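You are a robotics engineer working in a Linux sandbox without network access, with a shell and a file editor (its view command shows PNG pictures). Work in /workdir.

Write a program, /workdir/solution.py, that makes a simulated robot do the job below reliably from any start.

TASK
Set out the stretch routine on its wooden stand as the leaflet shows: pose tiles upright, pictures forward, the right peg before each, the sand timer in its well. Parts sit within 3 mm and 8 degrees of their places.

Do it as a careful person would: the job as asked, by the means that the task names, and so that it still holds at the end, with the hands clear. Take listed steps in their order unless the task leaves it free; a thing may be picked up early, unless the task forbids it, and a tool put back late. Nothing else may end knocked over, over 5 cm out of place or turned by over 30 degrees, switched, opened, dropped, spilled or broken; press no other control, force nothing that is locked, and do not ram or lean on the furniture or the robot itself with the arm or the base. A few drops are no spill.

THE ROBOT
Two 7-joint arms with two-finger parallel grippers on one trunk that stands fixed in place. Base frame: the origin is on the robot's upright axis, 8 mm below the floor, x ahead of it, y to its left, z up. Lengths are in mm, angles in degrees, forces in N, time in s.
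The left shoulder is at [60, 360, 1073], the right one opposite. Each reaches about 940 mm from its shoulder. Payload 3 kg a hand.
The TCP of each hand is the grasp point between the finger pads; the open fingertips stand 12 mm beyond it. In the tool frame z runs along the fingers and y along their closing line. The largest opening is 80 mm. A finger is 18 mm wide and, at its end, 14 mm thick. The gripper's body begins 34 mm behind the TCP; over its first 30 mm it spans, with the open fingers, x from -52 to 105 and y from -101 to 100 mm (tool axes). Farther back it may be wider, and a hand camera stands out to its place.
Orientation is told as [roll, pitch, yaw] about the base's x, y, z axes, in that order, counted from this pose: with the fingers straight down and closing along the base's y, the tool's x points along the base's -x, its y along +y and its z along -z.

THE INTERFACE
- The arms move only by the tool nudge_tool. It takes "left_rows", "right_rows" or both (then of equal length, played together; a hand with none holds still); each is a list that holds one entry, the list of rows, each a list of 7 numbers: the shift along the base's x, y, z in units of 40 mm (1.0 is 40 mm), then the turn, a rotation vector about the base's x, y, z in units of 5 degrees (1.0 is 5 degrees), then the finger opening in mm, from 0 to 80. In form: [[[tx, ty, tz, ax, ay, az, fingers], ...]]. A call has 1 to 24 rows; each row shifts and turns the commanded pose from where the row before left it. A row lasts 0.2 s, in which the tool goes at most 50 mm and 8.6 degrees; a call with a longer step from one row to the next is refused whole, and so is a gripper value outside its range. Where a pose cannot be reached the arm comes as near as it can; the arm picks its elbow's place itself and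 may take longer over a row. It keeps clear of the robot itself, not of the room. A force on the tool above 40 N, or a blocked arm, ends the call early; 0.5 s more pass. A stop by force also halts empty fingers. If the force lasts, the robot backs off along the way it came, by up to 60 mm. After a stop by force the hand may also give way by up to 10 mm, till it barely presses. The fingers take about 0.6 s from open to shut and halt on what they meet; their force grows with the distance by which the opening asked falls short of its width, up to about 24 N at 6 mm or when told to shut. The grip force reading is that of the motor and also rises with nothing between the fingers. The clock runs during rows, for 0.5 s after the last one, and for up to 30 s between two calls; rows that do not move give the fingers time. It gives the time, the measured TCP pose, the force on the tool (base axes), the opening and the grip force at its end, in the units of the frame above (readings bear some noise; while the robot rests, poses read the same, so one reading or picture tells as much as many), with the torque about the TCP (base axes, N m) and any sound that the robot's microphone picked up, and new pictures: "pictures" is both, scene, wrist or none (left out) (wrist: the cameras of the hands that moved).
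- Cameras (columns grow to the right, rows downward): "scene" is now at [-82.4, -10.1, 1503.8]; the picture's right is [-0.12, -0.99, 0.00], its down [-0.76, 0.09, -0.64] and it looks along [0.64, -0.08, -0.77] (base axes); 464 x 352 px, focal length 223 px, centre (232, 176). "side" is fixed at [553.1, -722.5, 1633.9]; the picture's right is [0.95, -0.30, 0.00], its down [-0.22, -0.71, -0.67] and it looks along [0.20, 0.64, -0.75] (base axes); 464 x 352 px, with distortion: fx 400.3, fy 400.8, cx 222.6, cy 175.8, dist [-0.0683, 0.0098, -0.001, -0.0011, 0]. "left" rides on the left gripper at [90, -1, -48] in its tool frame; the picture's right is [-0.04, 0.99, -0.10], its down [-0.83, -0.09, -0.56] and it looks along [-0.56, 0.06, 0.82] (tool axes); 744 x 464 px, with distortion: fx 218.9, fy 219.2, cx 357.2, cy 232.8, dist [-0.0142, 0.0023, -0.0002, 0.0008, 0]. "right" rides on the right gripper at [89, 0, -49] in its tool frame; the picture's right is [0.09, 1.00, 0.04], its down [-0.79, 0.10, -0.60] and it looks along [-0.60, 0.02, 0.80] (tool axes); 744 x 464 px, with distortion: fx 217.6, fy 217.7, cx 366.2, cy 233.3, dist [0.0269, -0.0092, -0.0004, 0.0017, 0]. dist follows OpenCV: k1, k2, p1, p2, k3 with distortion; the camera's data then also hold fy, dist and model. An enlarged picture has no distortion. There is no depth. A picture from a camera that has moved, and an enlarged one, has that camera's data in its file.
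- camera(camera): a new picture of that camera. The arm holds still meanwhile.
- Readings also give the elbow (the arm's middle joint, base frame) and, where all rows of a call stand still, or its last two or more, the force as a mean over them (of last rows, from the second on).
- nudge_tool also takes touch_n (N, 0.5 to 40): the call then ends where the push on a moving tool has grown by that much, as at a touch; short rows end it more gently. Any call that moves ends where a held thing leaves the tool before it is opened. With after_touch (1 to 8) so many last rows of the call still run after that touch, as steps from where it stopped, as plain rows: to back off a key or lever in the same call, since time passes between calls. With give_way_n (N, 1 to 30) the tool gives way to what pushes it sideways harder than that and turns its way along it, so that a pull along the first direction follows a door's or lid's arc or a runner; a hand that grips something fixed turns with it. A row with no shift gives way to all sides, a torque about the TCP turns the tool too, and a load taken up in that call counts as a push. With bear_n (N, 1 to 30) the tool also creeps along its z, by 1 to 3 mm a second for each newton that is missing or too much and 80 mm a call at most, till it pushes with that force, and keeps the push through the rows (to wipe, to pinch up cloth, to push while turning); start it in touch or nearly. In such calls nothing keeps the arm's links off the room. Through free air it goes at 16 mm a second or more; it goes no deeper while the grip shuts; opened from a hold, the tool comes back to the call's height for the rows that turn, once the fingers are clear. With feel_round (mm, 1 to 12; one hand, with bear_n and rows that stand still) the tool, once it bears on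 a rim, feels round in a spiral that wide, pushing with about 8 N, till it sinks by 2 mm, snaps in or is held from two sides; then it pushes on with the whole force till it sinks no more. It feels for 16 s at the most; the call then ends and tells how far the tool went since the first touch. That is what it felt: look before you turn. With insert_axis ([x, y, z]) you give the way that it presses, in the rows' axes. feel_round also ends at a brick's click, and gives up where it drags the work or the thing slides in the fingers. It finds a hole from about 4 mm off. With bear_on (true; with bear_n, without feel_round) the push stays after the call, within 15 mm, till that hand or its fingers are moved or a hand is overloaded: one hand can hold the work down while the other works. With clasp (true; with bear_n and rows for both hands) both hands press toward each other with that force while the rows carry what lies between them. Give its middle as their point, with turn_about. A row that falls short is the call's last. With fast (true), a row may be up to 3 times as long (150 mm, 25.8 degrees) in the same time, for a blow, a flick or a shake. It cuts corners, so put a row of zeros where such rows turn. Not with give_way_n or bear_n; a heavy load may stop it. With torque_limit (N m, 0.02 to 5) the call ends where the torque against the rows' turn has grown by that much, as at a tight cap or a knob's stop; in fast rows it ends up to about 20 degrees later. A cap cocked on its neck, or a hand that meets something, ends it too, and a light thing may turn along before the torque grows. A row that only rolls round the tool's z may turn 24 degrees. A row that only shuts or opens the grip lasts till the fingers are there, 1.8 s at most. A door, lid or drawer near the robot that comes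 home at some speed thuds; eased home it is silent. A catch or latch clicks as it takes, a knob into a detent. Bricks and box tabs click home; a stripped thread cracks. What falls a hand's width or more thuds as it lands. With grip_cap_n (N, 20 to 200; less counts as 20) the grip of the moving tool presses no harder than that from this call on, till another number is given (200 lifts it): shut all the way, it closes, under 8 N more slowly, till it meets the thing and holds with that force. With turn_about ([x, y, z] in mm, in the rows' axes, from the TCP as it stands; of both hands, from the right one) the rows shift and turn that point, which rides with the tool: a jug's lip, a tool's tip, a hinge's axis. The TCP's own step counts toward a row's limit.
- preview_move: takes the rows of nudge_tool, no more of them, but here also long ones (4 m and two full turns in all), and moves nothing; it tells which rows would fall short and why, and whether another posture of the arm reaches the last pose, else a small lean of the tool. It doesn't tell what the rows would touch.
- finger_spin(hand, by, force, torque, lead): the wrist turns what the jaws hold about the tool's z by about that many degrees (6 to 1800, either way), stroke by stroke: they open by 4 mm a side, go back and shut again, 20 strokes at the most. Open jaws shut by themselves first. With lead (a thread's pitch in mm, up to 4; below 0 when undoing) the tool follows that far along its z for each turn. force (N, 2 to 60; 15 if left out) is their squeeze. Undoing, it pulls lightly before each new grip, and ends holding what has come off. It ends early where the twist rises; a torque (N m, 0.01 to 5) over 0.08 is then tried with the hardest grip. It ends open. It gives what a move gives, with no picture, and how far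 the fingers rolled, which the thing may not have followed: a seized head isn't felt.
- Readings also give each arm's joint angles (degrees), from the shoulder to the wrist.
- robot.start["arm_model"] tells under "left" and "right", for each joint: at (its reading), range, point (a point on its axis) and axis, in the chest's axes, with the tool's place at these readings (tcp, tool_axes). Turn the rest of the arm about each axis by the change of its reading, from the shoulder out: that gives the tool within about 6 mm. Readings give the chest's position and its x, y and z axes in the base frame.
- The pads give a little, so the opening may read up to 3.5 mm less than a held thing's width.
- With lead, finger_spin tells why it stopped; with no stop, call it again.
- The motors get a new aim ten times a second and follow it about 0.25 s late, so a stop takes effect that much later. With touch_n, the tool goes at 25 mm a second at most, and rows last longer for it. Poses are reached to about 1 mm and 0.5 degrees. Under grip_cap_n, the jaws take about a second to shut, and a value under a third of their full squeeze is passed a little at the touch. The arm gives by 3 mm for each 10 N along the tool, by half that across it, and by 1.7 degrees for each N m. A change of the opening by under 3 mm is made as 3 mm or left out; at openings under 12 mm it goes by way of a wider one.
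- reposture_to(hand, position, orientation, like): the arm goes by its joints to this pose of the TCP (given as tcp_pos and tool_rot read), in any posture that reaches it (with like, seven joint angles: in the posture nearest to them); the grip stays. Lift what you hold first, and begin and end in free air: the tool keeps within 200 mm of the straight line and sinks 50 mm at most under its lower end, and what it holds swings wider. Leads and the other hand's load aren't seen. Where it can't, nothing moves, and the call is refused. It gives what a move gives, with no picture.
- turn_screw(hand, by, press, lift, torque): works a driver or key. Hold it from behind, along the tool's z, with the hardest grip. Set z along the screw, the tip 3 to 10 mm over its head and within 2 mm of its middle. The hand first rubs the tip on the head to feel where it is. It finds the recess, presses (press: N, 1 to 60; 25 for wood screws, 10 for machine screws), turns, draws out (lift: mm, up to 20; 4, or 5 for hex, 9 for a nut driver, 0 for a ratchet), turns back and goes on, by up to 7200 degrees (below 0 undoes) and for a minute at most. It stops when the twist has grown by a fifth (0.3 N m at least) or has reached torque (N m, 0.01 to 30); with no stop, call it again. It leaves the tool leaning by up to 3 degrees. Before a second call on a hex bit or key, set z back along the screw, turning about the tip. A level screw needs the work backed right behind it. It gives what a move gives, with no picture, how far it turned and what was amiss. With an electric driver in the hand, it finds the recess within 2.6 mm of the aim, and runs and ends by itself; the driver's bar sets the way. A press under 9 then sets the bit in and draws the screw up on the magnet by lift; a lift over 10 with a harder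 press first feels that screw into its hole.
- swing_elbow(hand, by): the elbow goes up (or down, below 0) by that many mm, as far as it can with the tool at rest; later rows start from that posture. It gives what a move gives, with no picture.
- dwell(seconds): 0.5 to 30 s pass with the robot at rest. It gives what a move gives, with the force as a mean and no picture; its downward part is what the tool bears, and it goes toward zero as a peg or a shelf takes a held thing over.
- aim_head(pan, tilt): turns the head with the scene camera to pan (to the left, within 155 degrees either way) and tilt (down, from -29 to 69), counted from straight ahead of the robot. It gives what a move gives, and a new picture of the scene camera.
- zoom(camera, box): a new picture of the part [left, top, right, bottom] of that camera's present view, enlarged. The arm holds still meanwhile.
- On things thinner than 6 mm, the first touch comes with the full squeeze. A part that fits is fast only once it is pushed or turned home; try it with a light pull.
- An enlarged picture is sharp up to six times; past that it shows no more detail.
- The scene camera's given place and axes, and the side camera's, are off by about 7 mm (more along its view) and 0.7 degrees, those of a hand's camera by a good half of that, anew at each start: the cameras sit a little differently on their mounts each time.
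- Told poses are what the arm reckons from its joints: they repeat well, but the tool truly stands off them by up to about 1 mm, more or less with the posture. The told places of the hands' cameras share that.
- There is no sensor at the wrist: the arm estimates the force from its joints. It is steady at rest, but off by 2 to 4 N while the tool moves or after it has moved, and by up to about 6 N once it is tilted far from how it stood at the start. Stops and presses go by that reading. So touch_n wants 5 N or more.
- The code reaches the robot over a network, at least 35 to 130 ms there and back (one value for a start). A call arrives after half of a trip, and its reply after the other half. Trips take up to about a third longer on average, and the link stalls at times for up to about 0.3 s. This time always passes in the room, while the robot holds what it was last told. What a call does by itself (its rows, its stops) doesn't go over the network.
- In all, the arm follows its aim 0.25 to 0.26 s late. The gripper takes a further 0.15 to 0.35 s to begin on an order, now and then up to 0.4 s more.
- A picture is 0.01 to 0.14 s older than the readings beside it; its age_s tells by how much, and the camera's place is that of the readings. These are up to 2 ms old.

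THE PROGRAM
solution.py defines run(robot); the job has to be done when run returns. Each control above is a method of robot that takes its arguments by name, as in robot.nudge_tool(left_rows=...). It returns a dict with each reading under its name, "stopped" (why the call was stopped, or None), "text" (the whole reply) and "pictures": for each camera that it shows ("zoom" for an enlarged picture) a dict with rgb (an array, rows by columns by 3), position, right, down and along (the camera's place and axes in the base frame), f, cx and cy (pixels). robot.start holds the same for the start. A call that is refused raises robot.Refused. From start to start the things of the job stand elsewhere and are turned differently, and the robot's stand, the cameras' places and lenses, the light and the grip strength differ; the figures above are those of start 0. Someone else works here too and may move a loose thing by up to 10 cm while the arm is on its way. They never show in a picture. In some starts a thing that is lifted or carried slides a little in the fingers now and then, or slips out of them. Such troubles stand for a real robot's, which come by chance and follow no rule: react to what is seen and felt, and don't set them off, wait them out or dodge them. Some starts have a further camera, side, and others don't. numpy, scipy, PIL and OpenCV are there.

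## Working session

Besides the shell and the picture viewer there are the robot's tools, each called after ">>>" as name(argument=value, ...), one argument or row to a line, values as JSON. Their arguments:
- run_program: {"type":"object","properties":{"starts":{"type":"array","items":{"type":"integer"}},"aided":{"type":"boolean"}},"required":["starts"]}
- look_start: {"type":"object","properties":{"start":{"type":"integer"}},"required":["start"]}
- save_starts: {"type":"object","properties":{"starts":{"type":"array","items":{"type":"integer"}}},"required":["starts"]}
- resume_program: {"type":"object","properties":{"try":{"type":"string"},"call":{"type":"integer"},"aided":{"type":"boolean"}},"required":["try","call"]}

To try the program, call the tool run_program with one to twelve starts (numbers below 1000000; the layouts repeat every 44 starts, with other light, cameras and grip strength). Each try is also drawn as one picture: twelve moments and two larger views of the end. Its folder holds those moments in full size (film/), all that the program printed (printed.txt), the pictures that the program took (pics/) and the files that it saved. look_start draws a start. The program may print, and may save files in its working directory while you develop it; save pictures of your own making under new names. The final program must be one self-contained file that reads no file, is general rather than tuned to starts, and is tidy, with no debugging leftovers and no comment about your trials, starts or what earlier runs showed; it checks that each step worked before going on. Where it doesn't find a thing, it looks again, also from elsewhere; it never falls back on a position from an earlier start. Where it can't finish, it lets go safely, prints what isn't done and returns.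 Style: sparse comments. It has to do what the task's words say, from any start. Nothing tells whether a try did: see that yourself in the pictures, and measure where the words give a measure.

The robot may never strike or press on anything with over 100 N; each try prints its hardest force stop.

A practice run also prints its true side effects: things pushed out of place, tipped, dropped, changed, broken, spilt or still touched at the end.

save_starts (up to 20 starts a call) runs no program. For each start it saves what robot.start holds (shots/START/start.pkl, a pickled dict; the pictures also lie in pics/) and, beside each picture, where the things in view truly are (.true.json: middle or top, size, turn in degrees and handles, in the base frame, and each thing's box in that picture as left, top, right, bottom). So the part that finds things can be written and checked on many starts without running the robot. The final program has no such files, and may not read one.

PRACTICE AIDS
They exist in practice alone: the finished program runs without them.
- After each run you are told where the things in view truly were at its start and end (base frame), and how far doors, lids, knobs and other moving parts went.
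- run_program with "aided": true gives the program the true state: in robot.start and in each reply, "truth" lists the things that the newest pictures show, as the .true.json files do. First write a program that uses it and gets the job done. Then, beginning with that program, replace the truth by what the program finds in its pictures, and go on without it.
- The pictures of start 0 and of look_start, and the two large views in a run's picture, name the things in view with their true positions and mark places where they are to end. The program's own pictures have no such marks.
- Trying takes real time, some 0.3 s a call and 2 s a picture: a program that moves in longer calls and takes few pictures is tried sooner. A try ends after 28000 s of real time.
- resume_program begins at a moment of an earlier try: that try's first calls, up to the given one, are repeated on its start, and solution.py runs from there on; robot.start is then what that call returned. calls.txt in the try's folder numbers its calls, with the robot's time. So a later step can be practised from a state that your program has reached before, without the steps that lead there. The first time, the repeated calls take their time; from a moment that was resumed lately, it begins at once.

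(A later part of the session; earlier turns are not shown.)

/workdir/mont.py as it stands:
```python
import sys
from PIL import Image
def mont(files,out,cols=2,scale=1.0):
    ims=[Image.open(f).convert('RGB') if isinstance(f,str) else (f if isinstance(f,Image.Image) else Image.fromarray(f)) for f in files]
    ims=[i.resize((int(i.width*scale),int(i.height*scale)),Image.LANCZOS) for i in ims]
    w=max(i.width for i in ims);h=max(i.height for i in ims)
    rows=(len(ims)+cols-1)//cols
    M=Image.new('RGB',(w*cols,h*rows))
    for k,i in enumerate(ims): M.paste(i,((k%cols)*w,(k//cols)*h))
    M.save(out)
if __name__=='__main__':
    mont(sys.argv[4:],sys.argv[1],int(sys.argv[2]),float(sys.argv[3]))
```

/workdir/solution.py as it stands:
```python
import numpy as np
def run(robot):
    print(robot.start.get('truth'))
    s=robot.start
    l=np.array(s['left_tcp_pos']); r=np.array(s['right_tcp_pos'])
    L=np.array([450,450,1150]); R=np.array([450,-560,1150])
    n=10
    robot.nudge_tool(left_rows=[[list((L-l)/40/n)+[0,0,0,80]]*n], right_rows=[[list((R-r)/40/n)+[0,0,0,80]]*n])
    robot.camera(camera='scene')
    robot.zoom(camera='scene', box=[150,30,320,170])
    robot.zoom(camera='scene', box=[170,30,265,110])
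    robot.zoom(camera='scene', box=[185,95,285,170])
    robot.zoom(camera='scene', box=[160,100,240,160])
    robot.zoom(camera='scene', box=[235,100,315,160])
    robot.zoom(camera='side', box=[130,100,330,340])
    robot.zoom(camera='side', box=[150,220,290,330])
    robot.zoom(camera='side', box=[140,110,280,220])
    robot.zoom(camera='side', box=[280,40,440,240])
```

View /workdir/tmp/a.png

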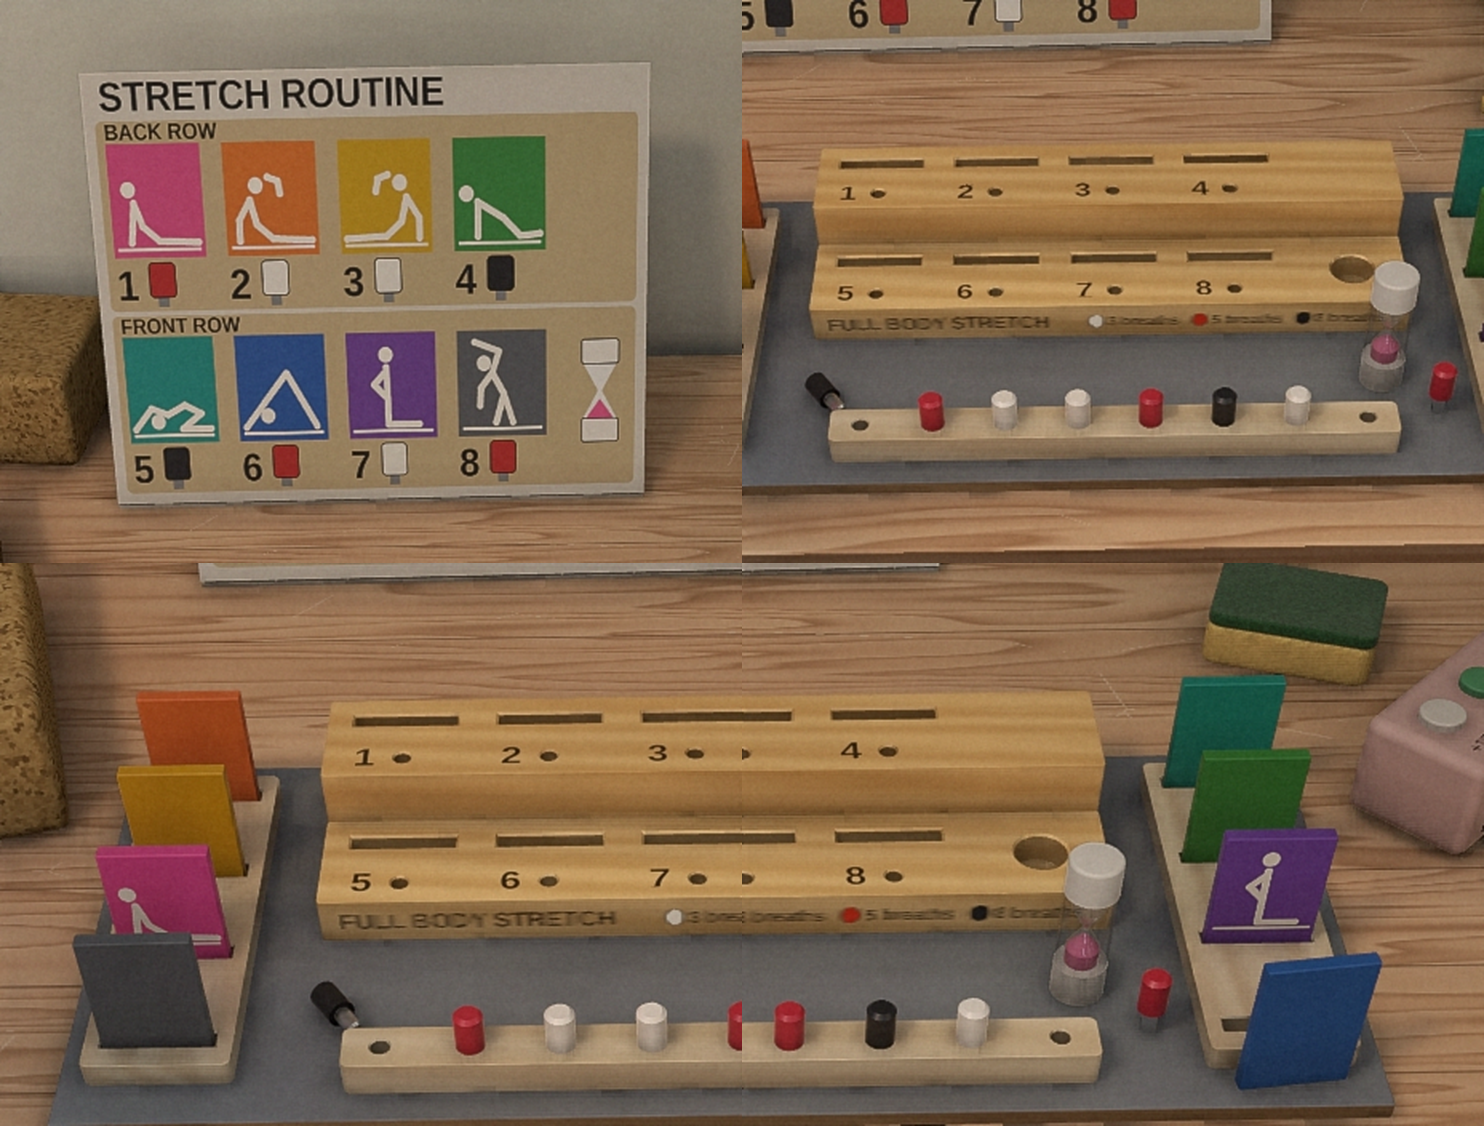

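View /workdir/tmp/b.png

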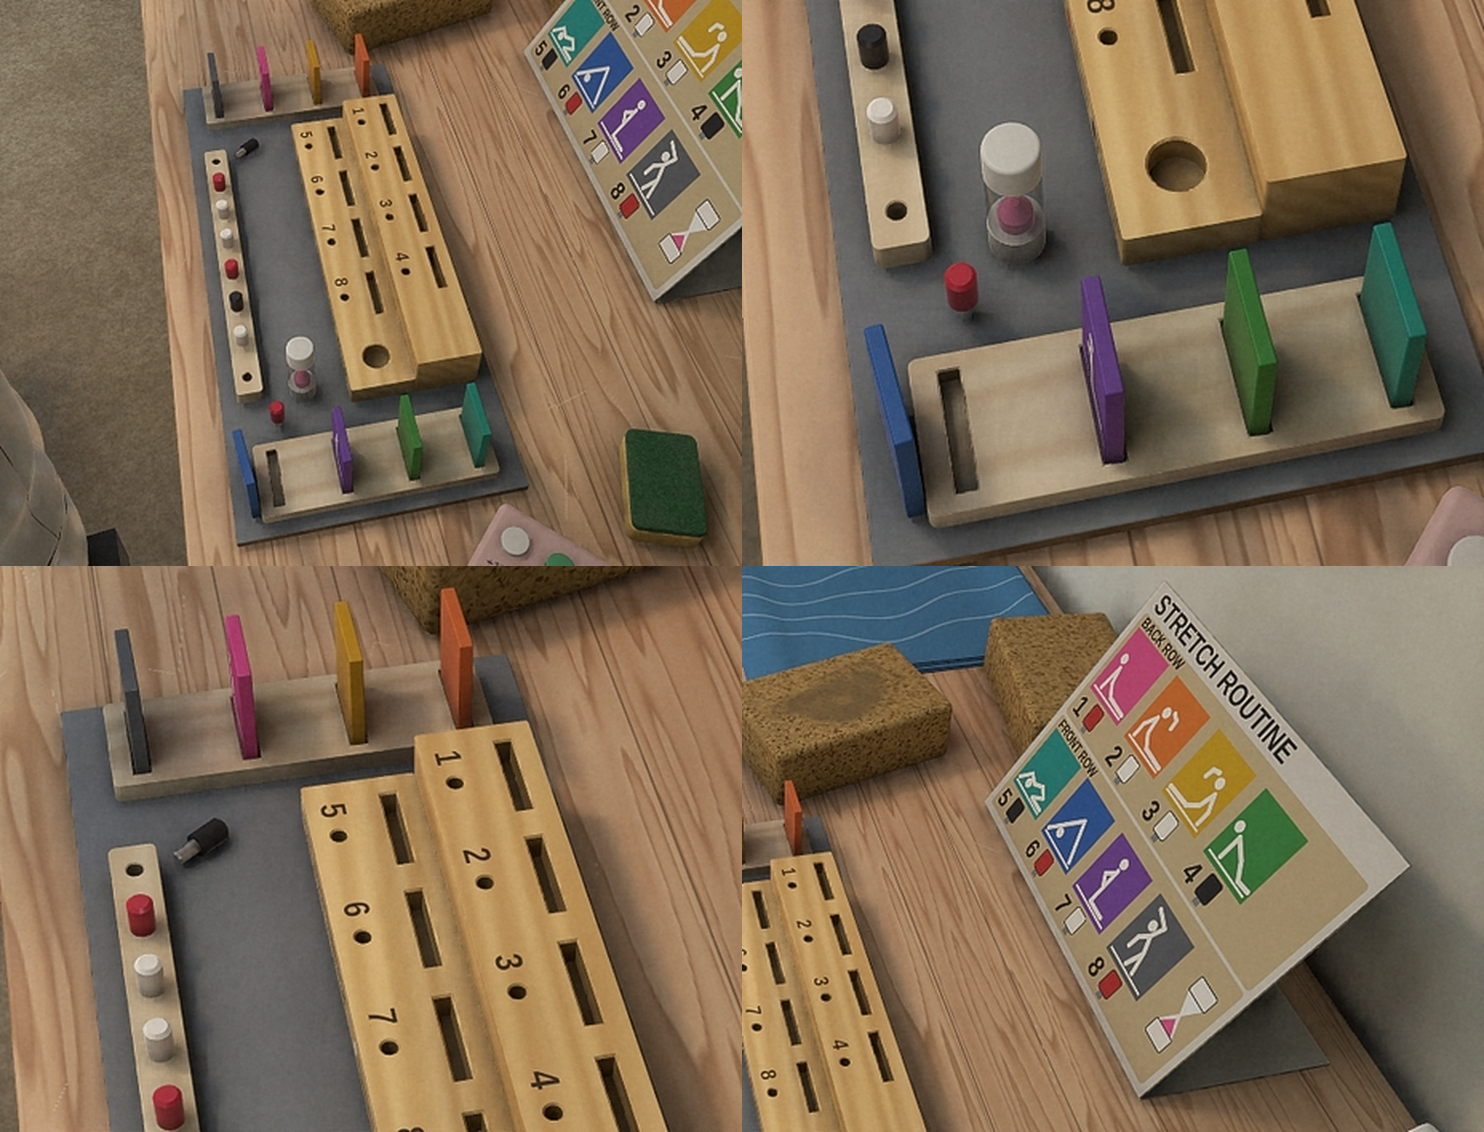

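```bash
cd /workdir; cat > truth.py <<'EOF'
import json,glob,numpy as np
def things(s):
    out={}
    for f in glob.glob(f'shots/{s}/pics/*.true.json'):
        for t in json.load(open(f))['things']:
            out[(t['name'],tuple(t.get('centre',t.get('top',[]))))]=t
    return list(out.values())
if __name__=='__main__':
  for s in range(20):
    T=things(s)
    tiles=[t for t in T if 'tile' in t['name']]; pegs=[t for t in T if 'peg' in t['name']]
    oth=[t for t in T if t not in tiles and t not in pegs]
    zt=np.median([t['centre'][2] for t in tiles]); zp=np.median([t['centre'][2] for t in pegs])
    yaw=np.median([t['yaw']%180 for t in tiles])
    c=np.mean([t['centre'] for t in tiles],0)
    print(s,len(tiles),len(pegs),zt,zp,yaw,c.round(),[ (o['name'],o['centre'],o['size'],o['tilt']) for o in oth])
    for t in tiles:
        if abs(t['centre'][2]-zt)>1.1 or t['tilt']>3: print('    ',t['name'],t['centre'],t['yaw'],t['tilt'],t['foot_top_z'])
    for t in pegs:
        if abs(t['centre'][2]-zp)>1.1 or t['tilt']>3: print('    ',t['name'],t['centre'],t['yaw'],t['tilt'],t['foot_top_z'])
EOF
python3 truth.py
python3 -c "
from mont import *
ims=[Image.open(f'shots/{s}/pics/000_side.png') for s in range(20)]
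mont(ims[:12],'tmp/a.png',4,1)
ims=[Image.open(f'shots/{s}/pics/000_scene.png') for s in range(20)]
mont(ims,'tmp/b.png',4,1)
"
```

```text
0 8 8 856.0 838.0 84.0 [ 715. -122.  856.] []
     down dog pose tile [574.0, -362.0, 853.0] 91.0 0 [817.0, 889.0]
     breath peg [669.0, 56.0, 823.0] 119.0 90 [815.0, 832.0]
     breath peg [616.0, -305.0, 834.0] 172.0 0 [817.0, 851.0]
1 8 8 840.0 822.0 84.0 [669. -26. 840.] []
     breath peg [537.0, 117.0, 802.0] -81.0 105 [788.0, 816.0]
     breath peg [561.0, 160.0, 818.0] -83.0 0 [801.0, 835.0]
2 8 8 845.0 827.0 94.0 [738.  -8. 845.] []
     breath peg [605.0, 176.0, 823.0] 134.0 0 [806.0, 840.0]
3 8 8 841.0 823.0 90.0 [732. -49. 841.] []
     breath peg [618.0, 134.0, 819.0] -149.0 0 [802.0, 836.0]
4 8 8 843.0 825.0 96.0 [756. 107. 843.] []
5 8 8 840.0 822.0 90.0 [754. -88. 840.] []
     breath peg [682.0, 84.0, 818.0] 169.0 0 [801.0, 835.0]
     breath peg [684.0, -223.0, 808.0] 83.0 90 [799.0, 817.0]
6 8 8 850.0 832.0 92.0 [787.  50. 850.] []
     breath peg [705.0, 68.0, 828.0] 178.0 0 [811.0, 845.0]
     breath peg [716.0, 179.0, 817.0] 93.0 90 [809.0, 826.0]
7 8 8 856.0 838.0 91.0 [756.  64. 856.] []
     half plank pose tile [639.0, 313.0, 853.0] 91.0 0 [817.0, 889.0]
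     breath peg [639.0, 247.0, 834.0] 64.0 0 [817.0, 851.0]
8 8 8 842.0 824.0 84.0 [821. -56. 842.] []
     breath peg [772.0, 118.0, 820.0] 2.0 0 [803.0, 837.0]
9 8 8 853.0 835.0 86.0 [648.  14. 853.] []
     breath peg [556.0, 210.0, 831.0] 163.0 0 [814.0, 848.0]
     breath peg [579.0, 0.0, 821.0] 84.0 90 [811.0, 830.0]
10 8 8 844.0 826.0 86.0 [680. -28. 844.] []
11 8 8 843.0 825.0 96.0 [727. 139. 843.] []
     breath peg [631.0, 266.0, 821.0] 105.0 0 [804.0, 838.0]
12 8 8 851.0 833.0 92.0 [806. -27. 851.] []
13 8 8 851.0 833.0 91.0 [797.  79. 851.] []
     child pose tile [678.0, 334.0, 848.0] -91.0 0 [812.0, 884.0]
     breath peg [693.0, 263.0, 829.0] 46.0 0 [812.0, 846.0]
     breath peg [733.0, 61.0, 819.0] 91.0 90 [810.0, 828.0]
14 8 8 843.0 825.0 86.0 [676.  38. 843.] []
     breath peg [566.0, 216.0, 821.0] -44.0 0 [804.0, 838.0]
     breath peg [594.0, 24.0, 821.0] 90.0 0 [804.0, 838.0]
15 8 8 853.0 835.0 96.0 [740.  58. 853.] []
     breath peg [646.0, 230.0, 820.0] 144.0 90 [812.0, 829.0]
     breath peg [670.0, -83.0, 831.0] 33.0 0 [814.0, 848.0]
     breath peg [660.0, 29.0, 831.0] -112.0 0 [814.0, 848.0]
16 8 8 854.0 836.0 86.0 [ 666. -111.  854.] []
     breath peg [603.0, 77.0, 832.0] 145.0 0 [815.0, 849.0]
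     breath peg [568.0, -303.0, 832.0] -91.0 0 [815.0, 849.0]
17 8 8 845.0 827.0 95.0 [720. 101. 845.] []
     breath peg [668.0, -96.0, 823.0] 68.0 0 [806.0, 840.0]
18 8 8 845.0 827.0 96.0 [823.  70. 845.] []
     breath peg [766.0, -119.0, 813.0] -129.0 90 [804.0, 821.0]
19 8 8 857.0 839.0 91.0 [660. -16. 857.] []
     breath peg [571.0, 160.0, 835.0] 81.0 0 [818.0, 852.0]
     breath peg [567.0, -198.0, 835.0] -24.0 0 [818.0, 852.0]
```

View /workdir/tmp/a.png

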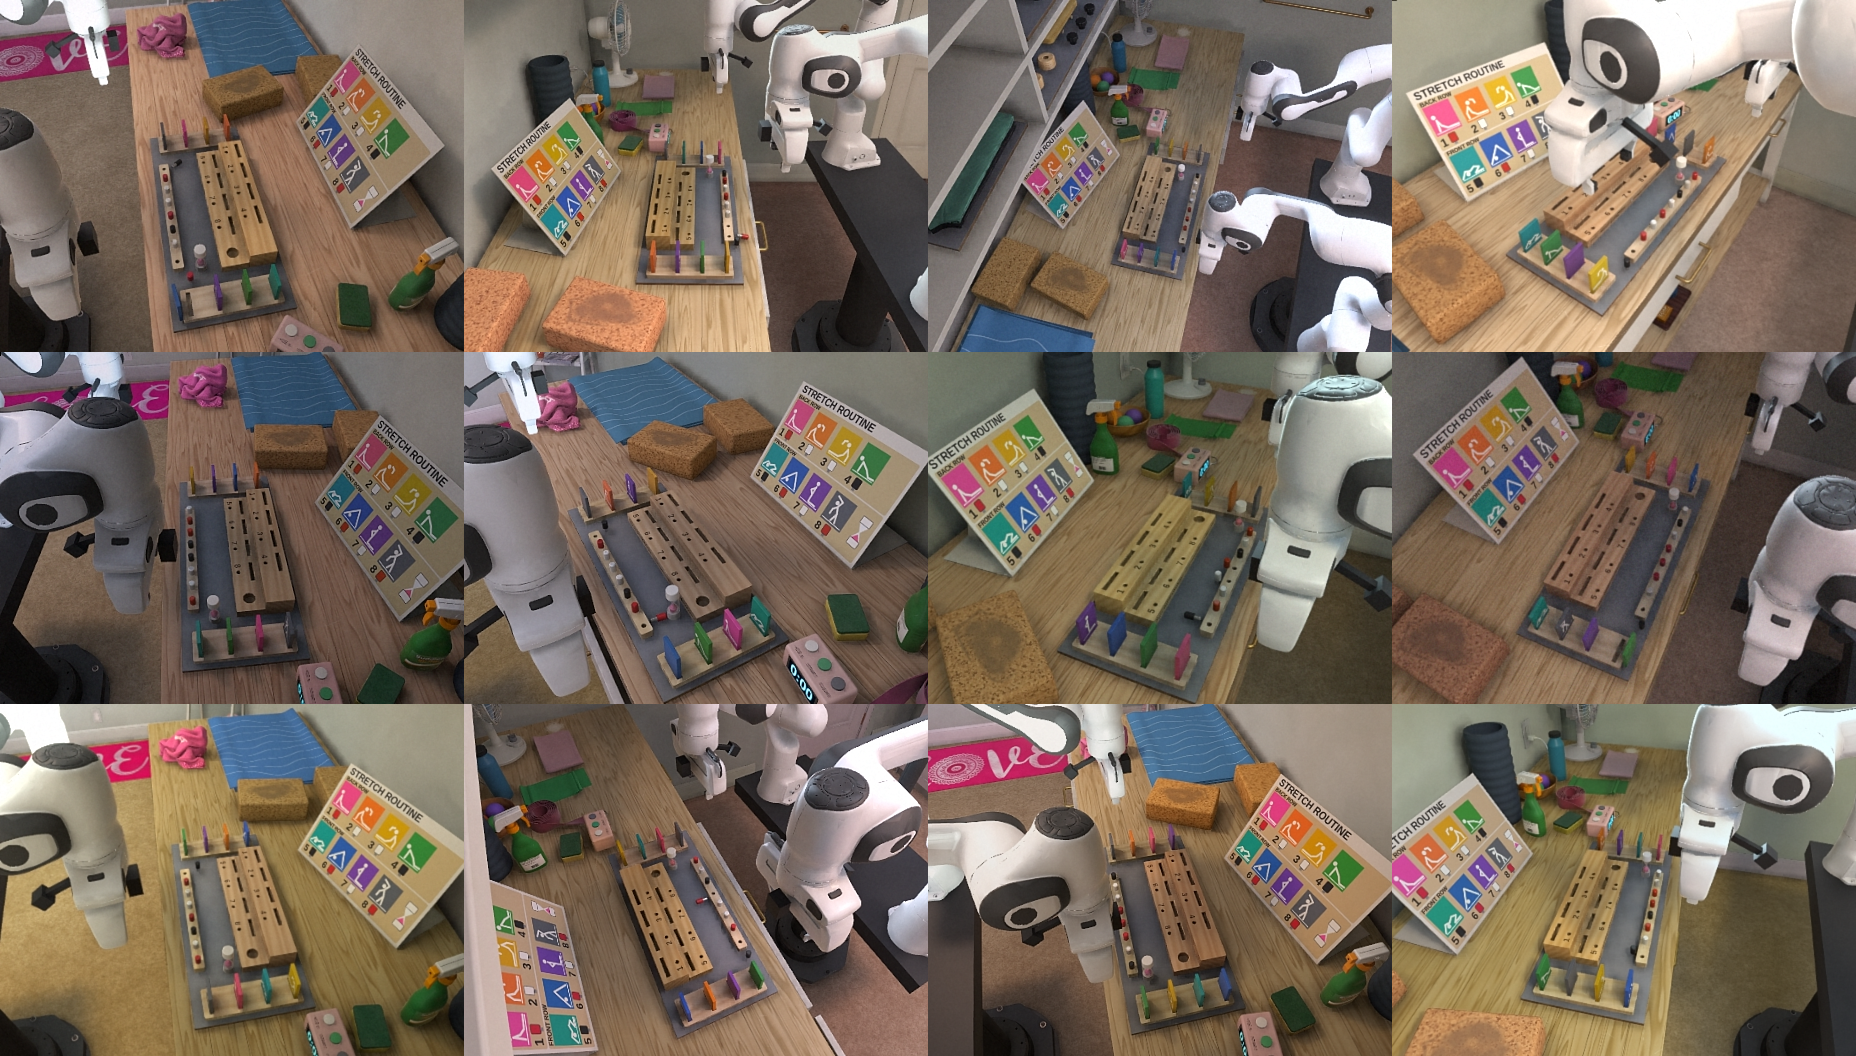

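View /workdir/tmp/b.png

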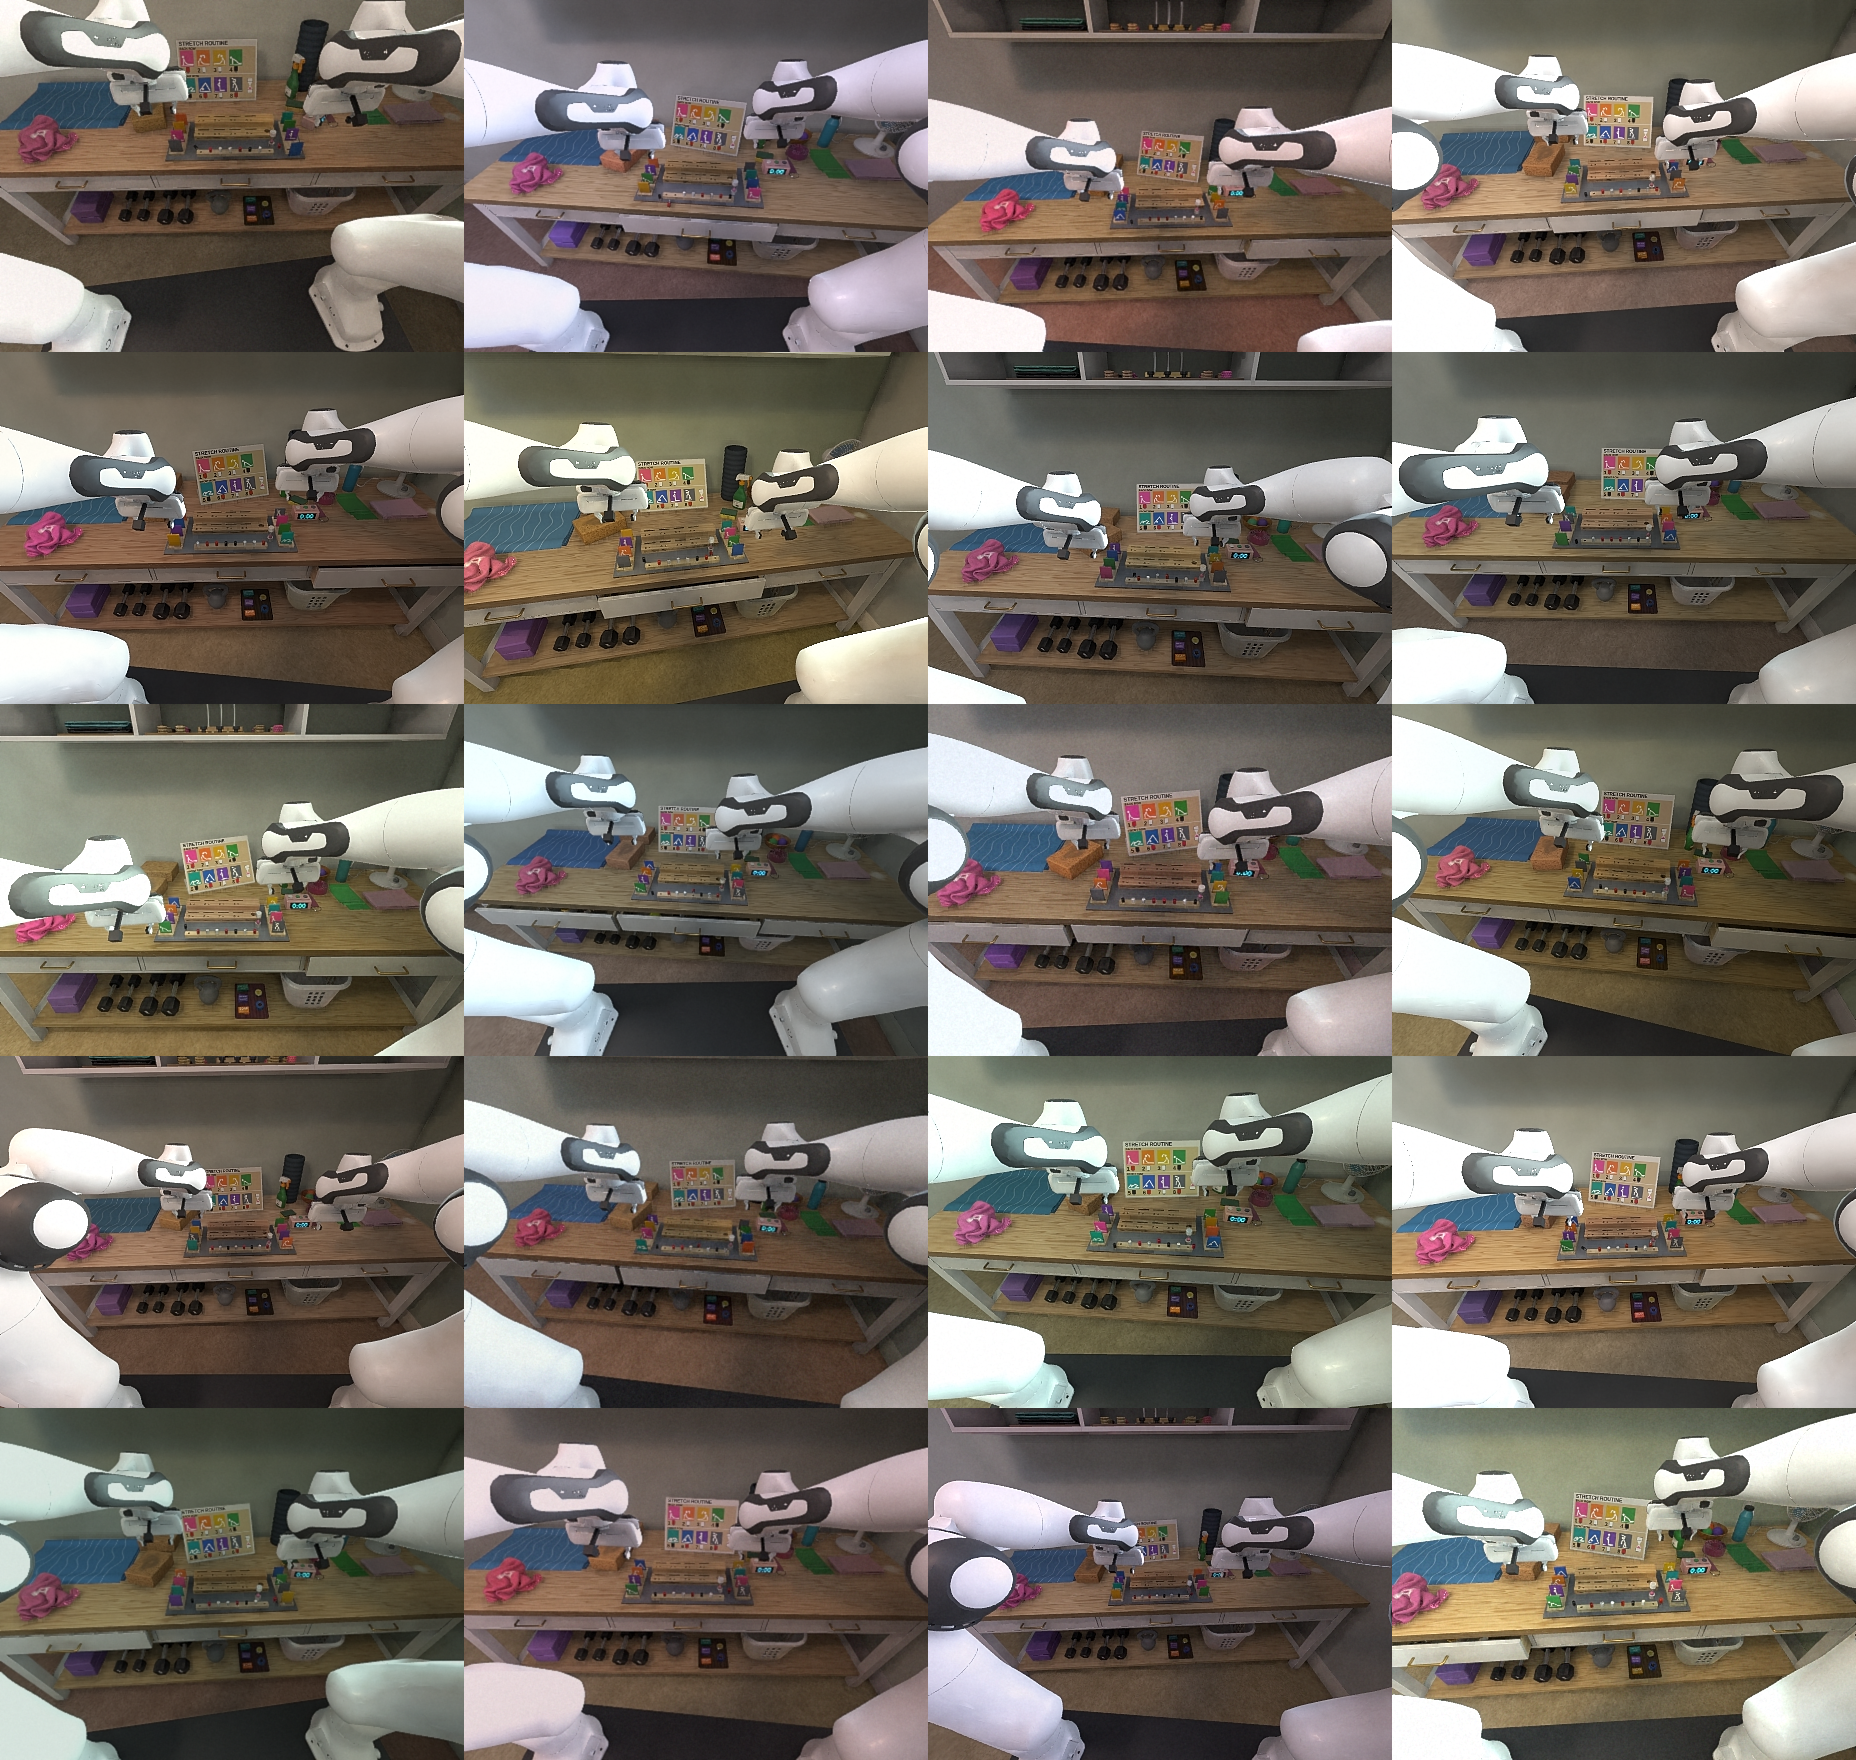

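```bash
cd /workdir; cat > probe_lib.py <<'EOF'
import numpy as np, pickle, time
from scipy.spatial.transform import Rotation as Rot
R0=np.diag([-1.,1,-1])
def rpy(r,p,y): return Rot.from_euler('xyz',[r,p,y],degrees=True).as_matrix()@R0
class P:
    def __init__(s,robot):
        s.r=robot; s.s=robot.start; s.log=[]; s.w={'left':80,'right':80}
    def pose(s,h): return np.array(s.s[h+'_tcp_pos']), rpy(*s.s[h+'_tool_rot'])
    def go(s,h,p,R=None,w=None,step=40,**k):
        p0,Rc=s.pose(h); R=Rc if R is None else R
        if w is not None: s.w[h]=w
        d=np.array(p)-p0; rv=Rot.from_matrix(R@Rc.T).as_rotvec(degrees=True)
        n=int(max(1,np.ceil(np.linalg.norm(d)/step),np.ceil(np.linalg.norm(rv)/8)))
        row=[float(x) for x in list(d/40/n)+list(rv/5/n)+[s.w[h]]]
        while n>0:
            m=min(n,24); n-=m
            s.s=s.r.nudge_tool(**{h+'_rows':[[row]*m]},**k)
            if s.s['stopped']: break
        print(h,np.round(p,1),'->',s.s[h+'_tcp_pos'],s.s[h+'_tool_rot'],s.s[h+'_joint angles'],s.s[h+'_force'],s.s[h+'_width'],s.s['stopped'],s.s['time_s'])
    def keep(s,tag,pic): s.log.append(dict(tag=tag,pic=pic,s={k:v for k,v in s.s.items() if k!='pictures'})); return pic
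    def cam(s,c,tag=''): return s.keep(tag or c,s.r.camera(camera=c)['pictures'][c])
    def zoom(s,c,box,tag=''): return s.keep(tag or c+'z',s.r.zoom(camera=c,box=[int(b) for b in box])['pictures']['zoom'])
    def save(s): pickle.dump(s.log,open('log.pkl','wb'))
def proj(pic,X):
    d=np.array(X,float)-pic['position']; z=d@pic['along']
    return np.array([pic['cx']+pic['f']*(d@pic['right'])/z, pic['cy']+pic['f']*(d@pic['down'])/z])
EOF
cat probe_lib.py > solution.py; cat >> solution.py <<'EOF'
def run(robot):
    import os; print(os.getcwd())
    p=P(robot)
    p.go('right',[450,-500,1100])
    for pos,o in [([700,-120,1050],(0,0,0)),([720,-40,960],(0,0,-6)),([720,-190,960],(0,0,-6)),([760,-120,960],(0,15,-6)),([700,-120,980],(0,0,-60)),([700,-120,980],(0,0,60)),([730,-120,1000],(0,0,120)),([730,-120,1000],(0,0,174)),([730,-120,1000],(0,0,90)),([700,-120,1000],(20,0,0)),([700,-120,1000],(-20,0,0)),([650,-280,960],(0,0,0)),([660,60,960],(0,0,0))]:
        p.go('left',pos,rpy(*o))
        t=time.time()
        p.cam('left')
        p.zoom('left',[186,116,558,348])
        print(time.time()-t)
    print(p.s['text'])
    p.go('left',[500,100,1100],rpy(0,0,0))
    p.go('right',[450,-250,1150],rpy(0,0,90))
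    p.go('right',[470,-200,1150],rpy(0,-45,90))
    p.cam('right')
    p.go('left',[500,100,1100],rpy(0,0,90))
    p.cam('right')
    p.go('left',[500,100,1100],rpy(0,0,90),w=14)
    p.cam('right'); p.cam('left')
    p.save()
EOF
```

```text
(no output)
```

>>> run_program(
  starts=[0],
)

```text
start 0: the program ran to its end; ended at 40 s after 49 calls; force stops 0; side effects: none; picture: runs/004_start0/film.png
truly, at the start (base frame, mm): cobra pose tile middle [714.0, 132.0, 856.0], turned -96.0 degrees; left twist pose tile middle [838.0, 119.0, 856.0], turned 84.0 degrees; right twist pose tile middle [776.0, 126.0, 856.0], turned 84.0 degrees; half plank pose tile middle [722.0, -375.0, 856.0], turned 84.0 degrees; child pose tile middle [784.0, -382.0, 856.0], turned 84.0 degrees; down dog pose tile middle [574.0, -362.0, 853.0], turned 91.0 degrees; tall kneeling pose tile middle [661.0, -369.0, 856.0], turned -96.0 degrees; side bend pose tile middle [653.0, 139.0, 856.0], turned 85.0 degrees; breath peg middle [625.0, -6.0, 838.0], turned -96.0 degrees; breath peg middle [616.0, -89.0, 838.0], turned -96.0 degrees; breath peg middle [603.0, -215.0, 838.0], turned -96.0 degrees; breath peg middle [669.0, 56.0, 823.0], turned 119.0 degrees; breath peg middle [607.0, -173.0, 838.0], turned 174.0 degrees; breath peg middle [616.0, -305.0, 834.0], turned 172.0 degrees; breath peg middle [621.0, -48.0, 838.0], turned -96.0 degrees; breath peg middle [612.0, -131.0, 838.0], turned 99.0 degrees
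truly, at the end (base frame, mm): cobra pose tile middle [714.0, 132.0, 856.0], turned -96.0 degrees; left twist pose tile middle [838.0, 119.0, 856.0], turned 84.0 degrees; right twist pose tile middle [776.0, 126.0, 856.0], turned 84.0 degrees; half plank pose tile middle [722.0, -375.0, 856.0], turned 84.0 degrees; child pose tile middle [784.0, -382.0, 856.0], turned 84.0 degrees; down dog pose tile middle [574.0, -362.0, 853.0], turned 91.0 degrees; tall kneeling pose tile middle [661.0, -369.0, 856.0], turned -96.0 degrees; side bend pose tile middle [653.0, 139.0, 856.0], turned 85.0 degrees; breath peg middle [625.0, -6.0, 838.0], turned -96.0 degrees; breath peg middle [616.0, -89.0, 838.0], turned -96.0 degrees; breath peg middle [603.0, -215.0, 838.0], turned -96.0 degrees; breath peg middle [669.0, 56.0, 823.0], turned 119.0 degrees; breath peg middle [607.0, -173.0, 838.0], turned 174.0 degrees; breath peg middle [616.0, -305.0, 834.0], turned 172.0 degrees; breath peg middle [621.0, -48.0, 838.0], turned -96.0 degrees; breath peg middle [612.0, -131.0, 838.0], turned 99.0 degrees
1.5, -0.7, 0.9] 79.9 None 16.7
1.113429069519043
left [ 730 -120 1000] -> [700.2, -117.6, 980.5] [-0.2, 0.0, 67.6] [37.9, 67.0, -4.5, 25.4, 4.1, 87.5, 103.6] [-2.1, -1.4, -0.6] 79.9 None 18.1
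1.1261651515960693
left [ 730 -120 1000] -> [700.2, -117.0, 981.6] [-0.1, 0.0, 68.6] [37.9, 66.9, -4.6, 25.4, 4.2, 87.6, 104.5] [-1.8, -0.1, 0.6] 79.9 None 19.3
1.1795377731323242
left [ 700 -120 1000] -> [699.4, -117.2, 981.8] [0.0, -0.1, 67.0] [38.0, 66.0, -4.5, 27.0, 4.0, 87.1, 103.0] [-0.3, -1.4, 1.0] 79.9 None 20.4
1.097766399383545
left [ 700 -120 1000] -> [699.9, -119.7, 1000.1] [-19.9, 0.0, 0.0] [22.6, 47.0, 17.8, 64.4, 4.1, 58.8, 31.9] [-1.1, -0.1, 1.1] 79.9 None 23.4
1.137751817703247
left [ 650 -280  960] -> [677.6, -188.3, 982.4] [-11.3, -0.1, 0.3] [36.7, 69.6, 12.2, 23.0, -2.9, 80.3, 40.9] [-0.9, 0.6, 0.5] 79.9 None 25.2
1.0704357624053955
left [660  60 960] -> [660.3, 60.7, 959.8] [-0.3, -0.1, -0.4] [19.5, 27.6, 8.1, 97.0, -4.3, 55.4, 28.7] [0.3, 0.1, -0.5] 79.9 None 28.0
1.120802879333496
time_s: 28.0
left_tcp_pos: [660.3, 60.7, 959.8]
left_tool_rot: [-0.3, -0.1, -0.4]
left_force: [0.3, 0.1, -0.5]
left_torque: [-0.02, -0.06, 0.07]
left_width: 79.9
left_finger_force: 0.1
left_joint angles: [19.5, 27.6, 8.1, 97.0, -4.3, 55.4, 28.7]
left_elbow: [262.0, 275.9, 1314.9]
right_tcp_pos: [449.7, -500.1, 1099.5]
right_tool_rot: [0.0, -0.1, -0.1]
right_force: [0.8, -0.8, -0.3]
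right_torque: [0.08, 0.11, -0.04]
right_width: 79.9
right_finger_force: 0.1
right_joint angles: [-7.6, -25.2, -11.0, 139.7, -5.1, 65.1, -15.3]
right_elbow: [-2.9, -367.0, 1393.0]
left joints allow a turn about the tool's z of: [260.0, -100.0]
chest position: [0.1, -0.4, 1073.0]
chest axes: [[1.0, 0.0001, -0.0001], [-0.0001, 1.0, 0.0002], [0.0001, -0.0002, 1.0]]
head pan, tilt: [-7.1, 50.0]
left [ 500  100 1100] -> [500.0, 99.3, 1099.8] [0.2, 0.0, 0.2] [19.7, -7.5, 10.6, 122.8, 1.3, 64.7, 29.8] [0.6, 0.7, 0.1] 79.9 None 30.2
right [ 450 -250 1150] -> [449.4, -250.6, 1150.2] [0.1, 0.0, 90.4] [21.3, -27.9, -4.7, 134.8, -2.3, 73.1, -72.5] [0.0, -0.9, -1.0] 79.9 None 33.3
right [ 470 -200 1150] -> [470.4, -199.5, 1150.9] [0.4, -45.2, 89.3] [32.6, -27.7, -23.5, 140.4, 38.8, 61.8, -96.7] [-0.1, 0.5, 0.9] 79.9 None 35.1
left [ 500  100 1100] -> [500.6, 101.2, 1099.7] [-0.1, 0.1, 90.2] [14.1, -7.8, 15.7, 123.0, 2.3, 64.4, 118.9] [-1.7, 0.4, -0.6] 79.9 None 38.3
left [ 500  100 1100] -> [499.1, 99.4, 1100.4] [-0.2, 0.1, 90.0] [14.3, -8.0, 15.7, 123.0, 2.4, 64.5, 118.9] [-0.9, 0.5, 1.5] 14.3 None 39.9
```

```bash
cd /workdir; head -16 runs/004_start0/printed.txt; ls runs/004_start0 runs/004_start0/pics | grep -v json | tr '\n' ' '; cd runs/004_start0/pics; python3 ../../../mont.py ../../../tmp/a.png 2 1.2 003_left.png 006_left.png 007_zoom.png 010_zoom.png 015_left.png 019_zoom.png;  python3 ../../../mont.py ../../../tmp/b.png 2 1.2 039_left.png 044_right.png 046_right.png 049_left.png
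```

```text
/workdir/runs/004_start0
right [ 450 -500 1100] -> [449.9, -500.2, 1099.8] [0.1, 0.0, -0.1] [-7.6, -25.1, -11.1, 139.6, -5.0, 65.2, -15.5] [0.1, 0.5, 0.5] 79.9 None 1.4
left [ 700 -120 1050] -> [689.3, -104.7, 1053.8] [0.0, 0.0, 0.0] [34.3, 61.3, 8.0, 25.1, -7.1, 93.8, 37.7] [-0.7, -0.6, 0.8] 79.9 None 4.2
1.5529224872589111
left [720 -40 960] -> [719.8, -39.5, 959.9] [-0.2, -0.1, -6.1] [27.6, 49.3, 6.0, 60.3, -4.7, 70.4, 27.0] [-2.4, 2.0, 2.0] 79.9 None 6.2
1.2291600704193115
left [ 720 -190  960] -> [719.4, -95.7, 959.8] [-0.1, 0.0, -6.1] [33.3, 66.9, 4.5, 28.6, -4.0, 84.5, 29.3] [0.1, 0.6, 1.4] 79.9 None 7.8
1.0887317657470703
left [ 760 -120  960] -> [719.5, -95.6, 959.8] [-0.1, 0.0, -6.1] [33.3, 66.5, 4.5, 29.3, -4.0, 84.1, 29.4] [1.0, 0.9, 1.2] 79.9 None 8.9
1.015451192855835
left [ 700 -120  980] -> [698.2, -119.4, 979.8] [0.1, 0.0, -59.9] [35.7, 64.1, 4.0, 30.7, -3.8, 85.2, -22.2] [1.4, 0.2, -0.2] 79.9 None 11.4
1.2903926372528076
left [ 700 -120  980] -> [698.9, -119.3, 979.7] [-0.1, 0.0, 60.0] [38.1, 66.5, -4.4, 26.4, 4.0, 87.1, 96.2] [-1.5, -0.8, 0.8] 79.9 None 15.5
1.120274305343628
left [ 730 -120 1000] -> [698.9, -119.3, 979.8] [-0.1, 0.0, 59.9] [38.1, 66.5, -4.4, 26.4, 4.0, 87.1, 96.0] [-1.5, -0.7, 0.9] 79.9 None 16.7
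1.113429069519043
runs/004_start0: calls.txt film film.png log.pkl pics printed.txt solution.py  runs/004_start0/pics: 000_left.png 000_right.png 000_scene.png 000_side.png 003_left.png 004_zoom.png 007_left.png 008_zoom.png 010_left.png 011_zoom.png 013_left.png 014_zoom.png 017_left.png 018_zoom.png 020_left.png 021_zoom.png 024_left.png 025_zoom.png 027_left.png 028_zoom.png 030_left.png 031_zoom.png 033_left.png 034_zoom.png 037_left.png 038_zoom.png 040_left.png 041_zoom.png 043_left.png 044_zoom.png 049_right.png 052_right.png 054_right.png 055_left.png Traceback (most recent call last):
  File "/workdir/runs/004_start0/pics/../../../mont.py", line 12, in <module>
    mont(sys.argv[4:],sys.argv[1],int(sys.argv[2]),float(sys.argv[3]))
    ~~~~^^^^^^^^^^^^^^^^^^^^^^^^^^^^^^^^^^^^^^^^^^^^^^^^^^^^^^^^^^^^^^
  File "/workdir/runs/004_start0/pics/../../../mont.py", line 4, in mont
    ims=[Image.open(f).convert('RGB') if isinstance(f,str) else (f if isinstance(f,Image.Image) else Image.fromarray(f)) for f in files]
         ~~~~~~~~~~^^^
    fp = builtins.open(filename, "rb")
FileNotFoundError: [Errno 2] No such file or directory: '006_left.png'
Traceback (most recent call last):
  File "/workdir/runs/004_start0/pics/../../../mont.py", line 12, in <module>
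    mont(sys.argv[4:],sys.argv[1],int(sys.argv[2]),float(sys.argv[3]))
    ~~~~^^^^^^^^^^^^^^^^^^^^^^^^^^^^^^^^^^^^^^^^^^^^^^^^^^^^^^^^^^^^^^
  File "/workdir/runs/004_start0/pics/../../../mont.py", line 4, in mont
    ims=[Image.open(f).convert('RGB') if isinstance(f,str) else (f if isinstance(f,Image.Image) else Image.fromarray(f)) for f in files]
         ~~~~~~~~~~^^^
FileNotFoundError: [Errno 2] No such file or directory: '039_left.png'
```

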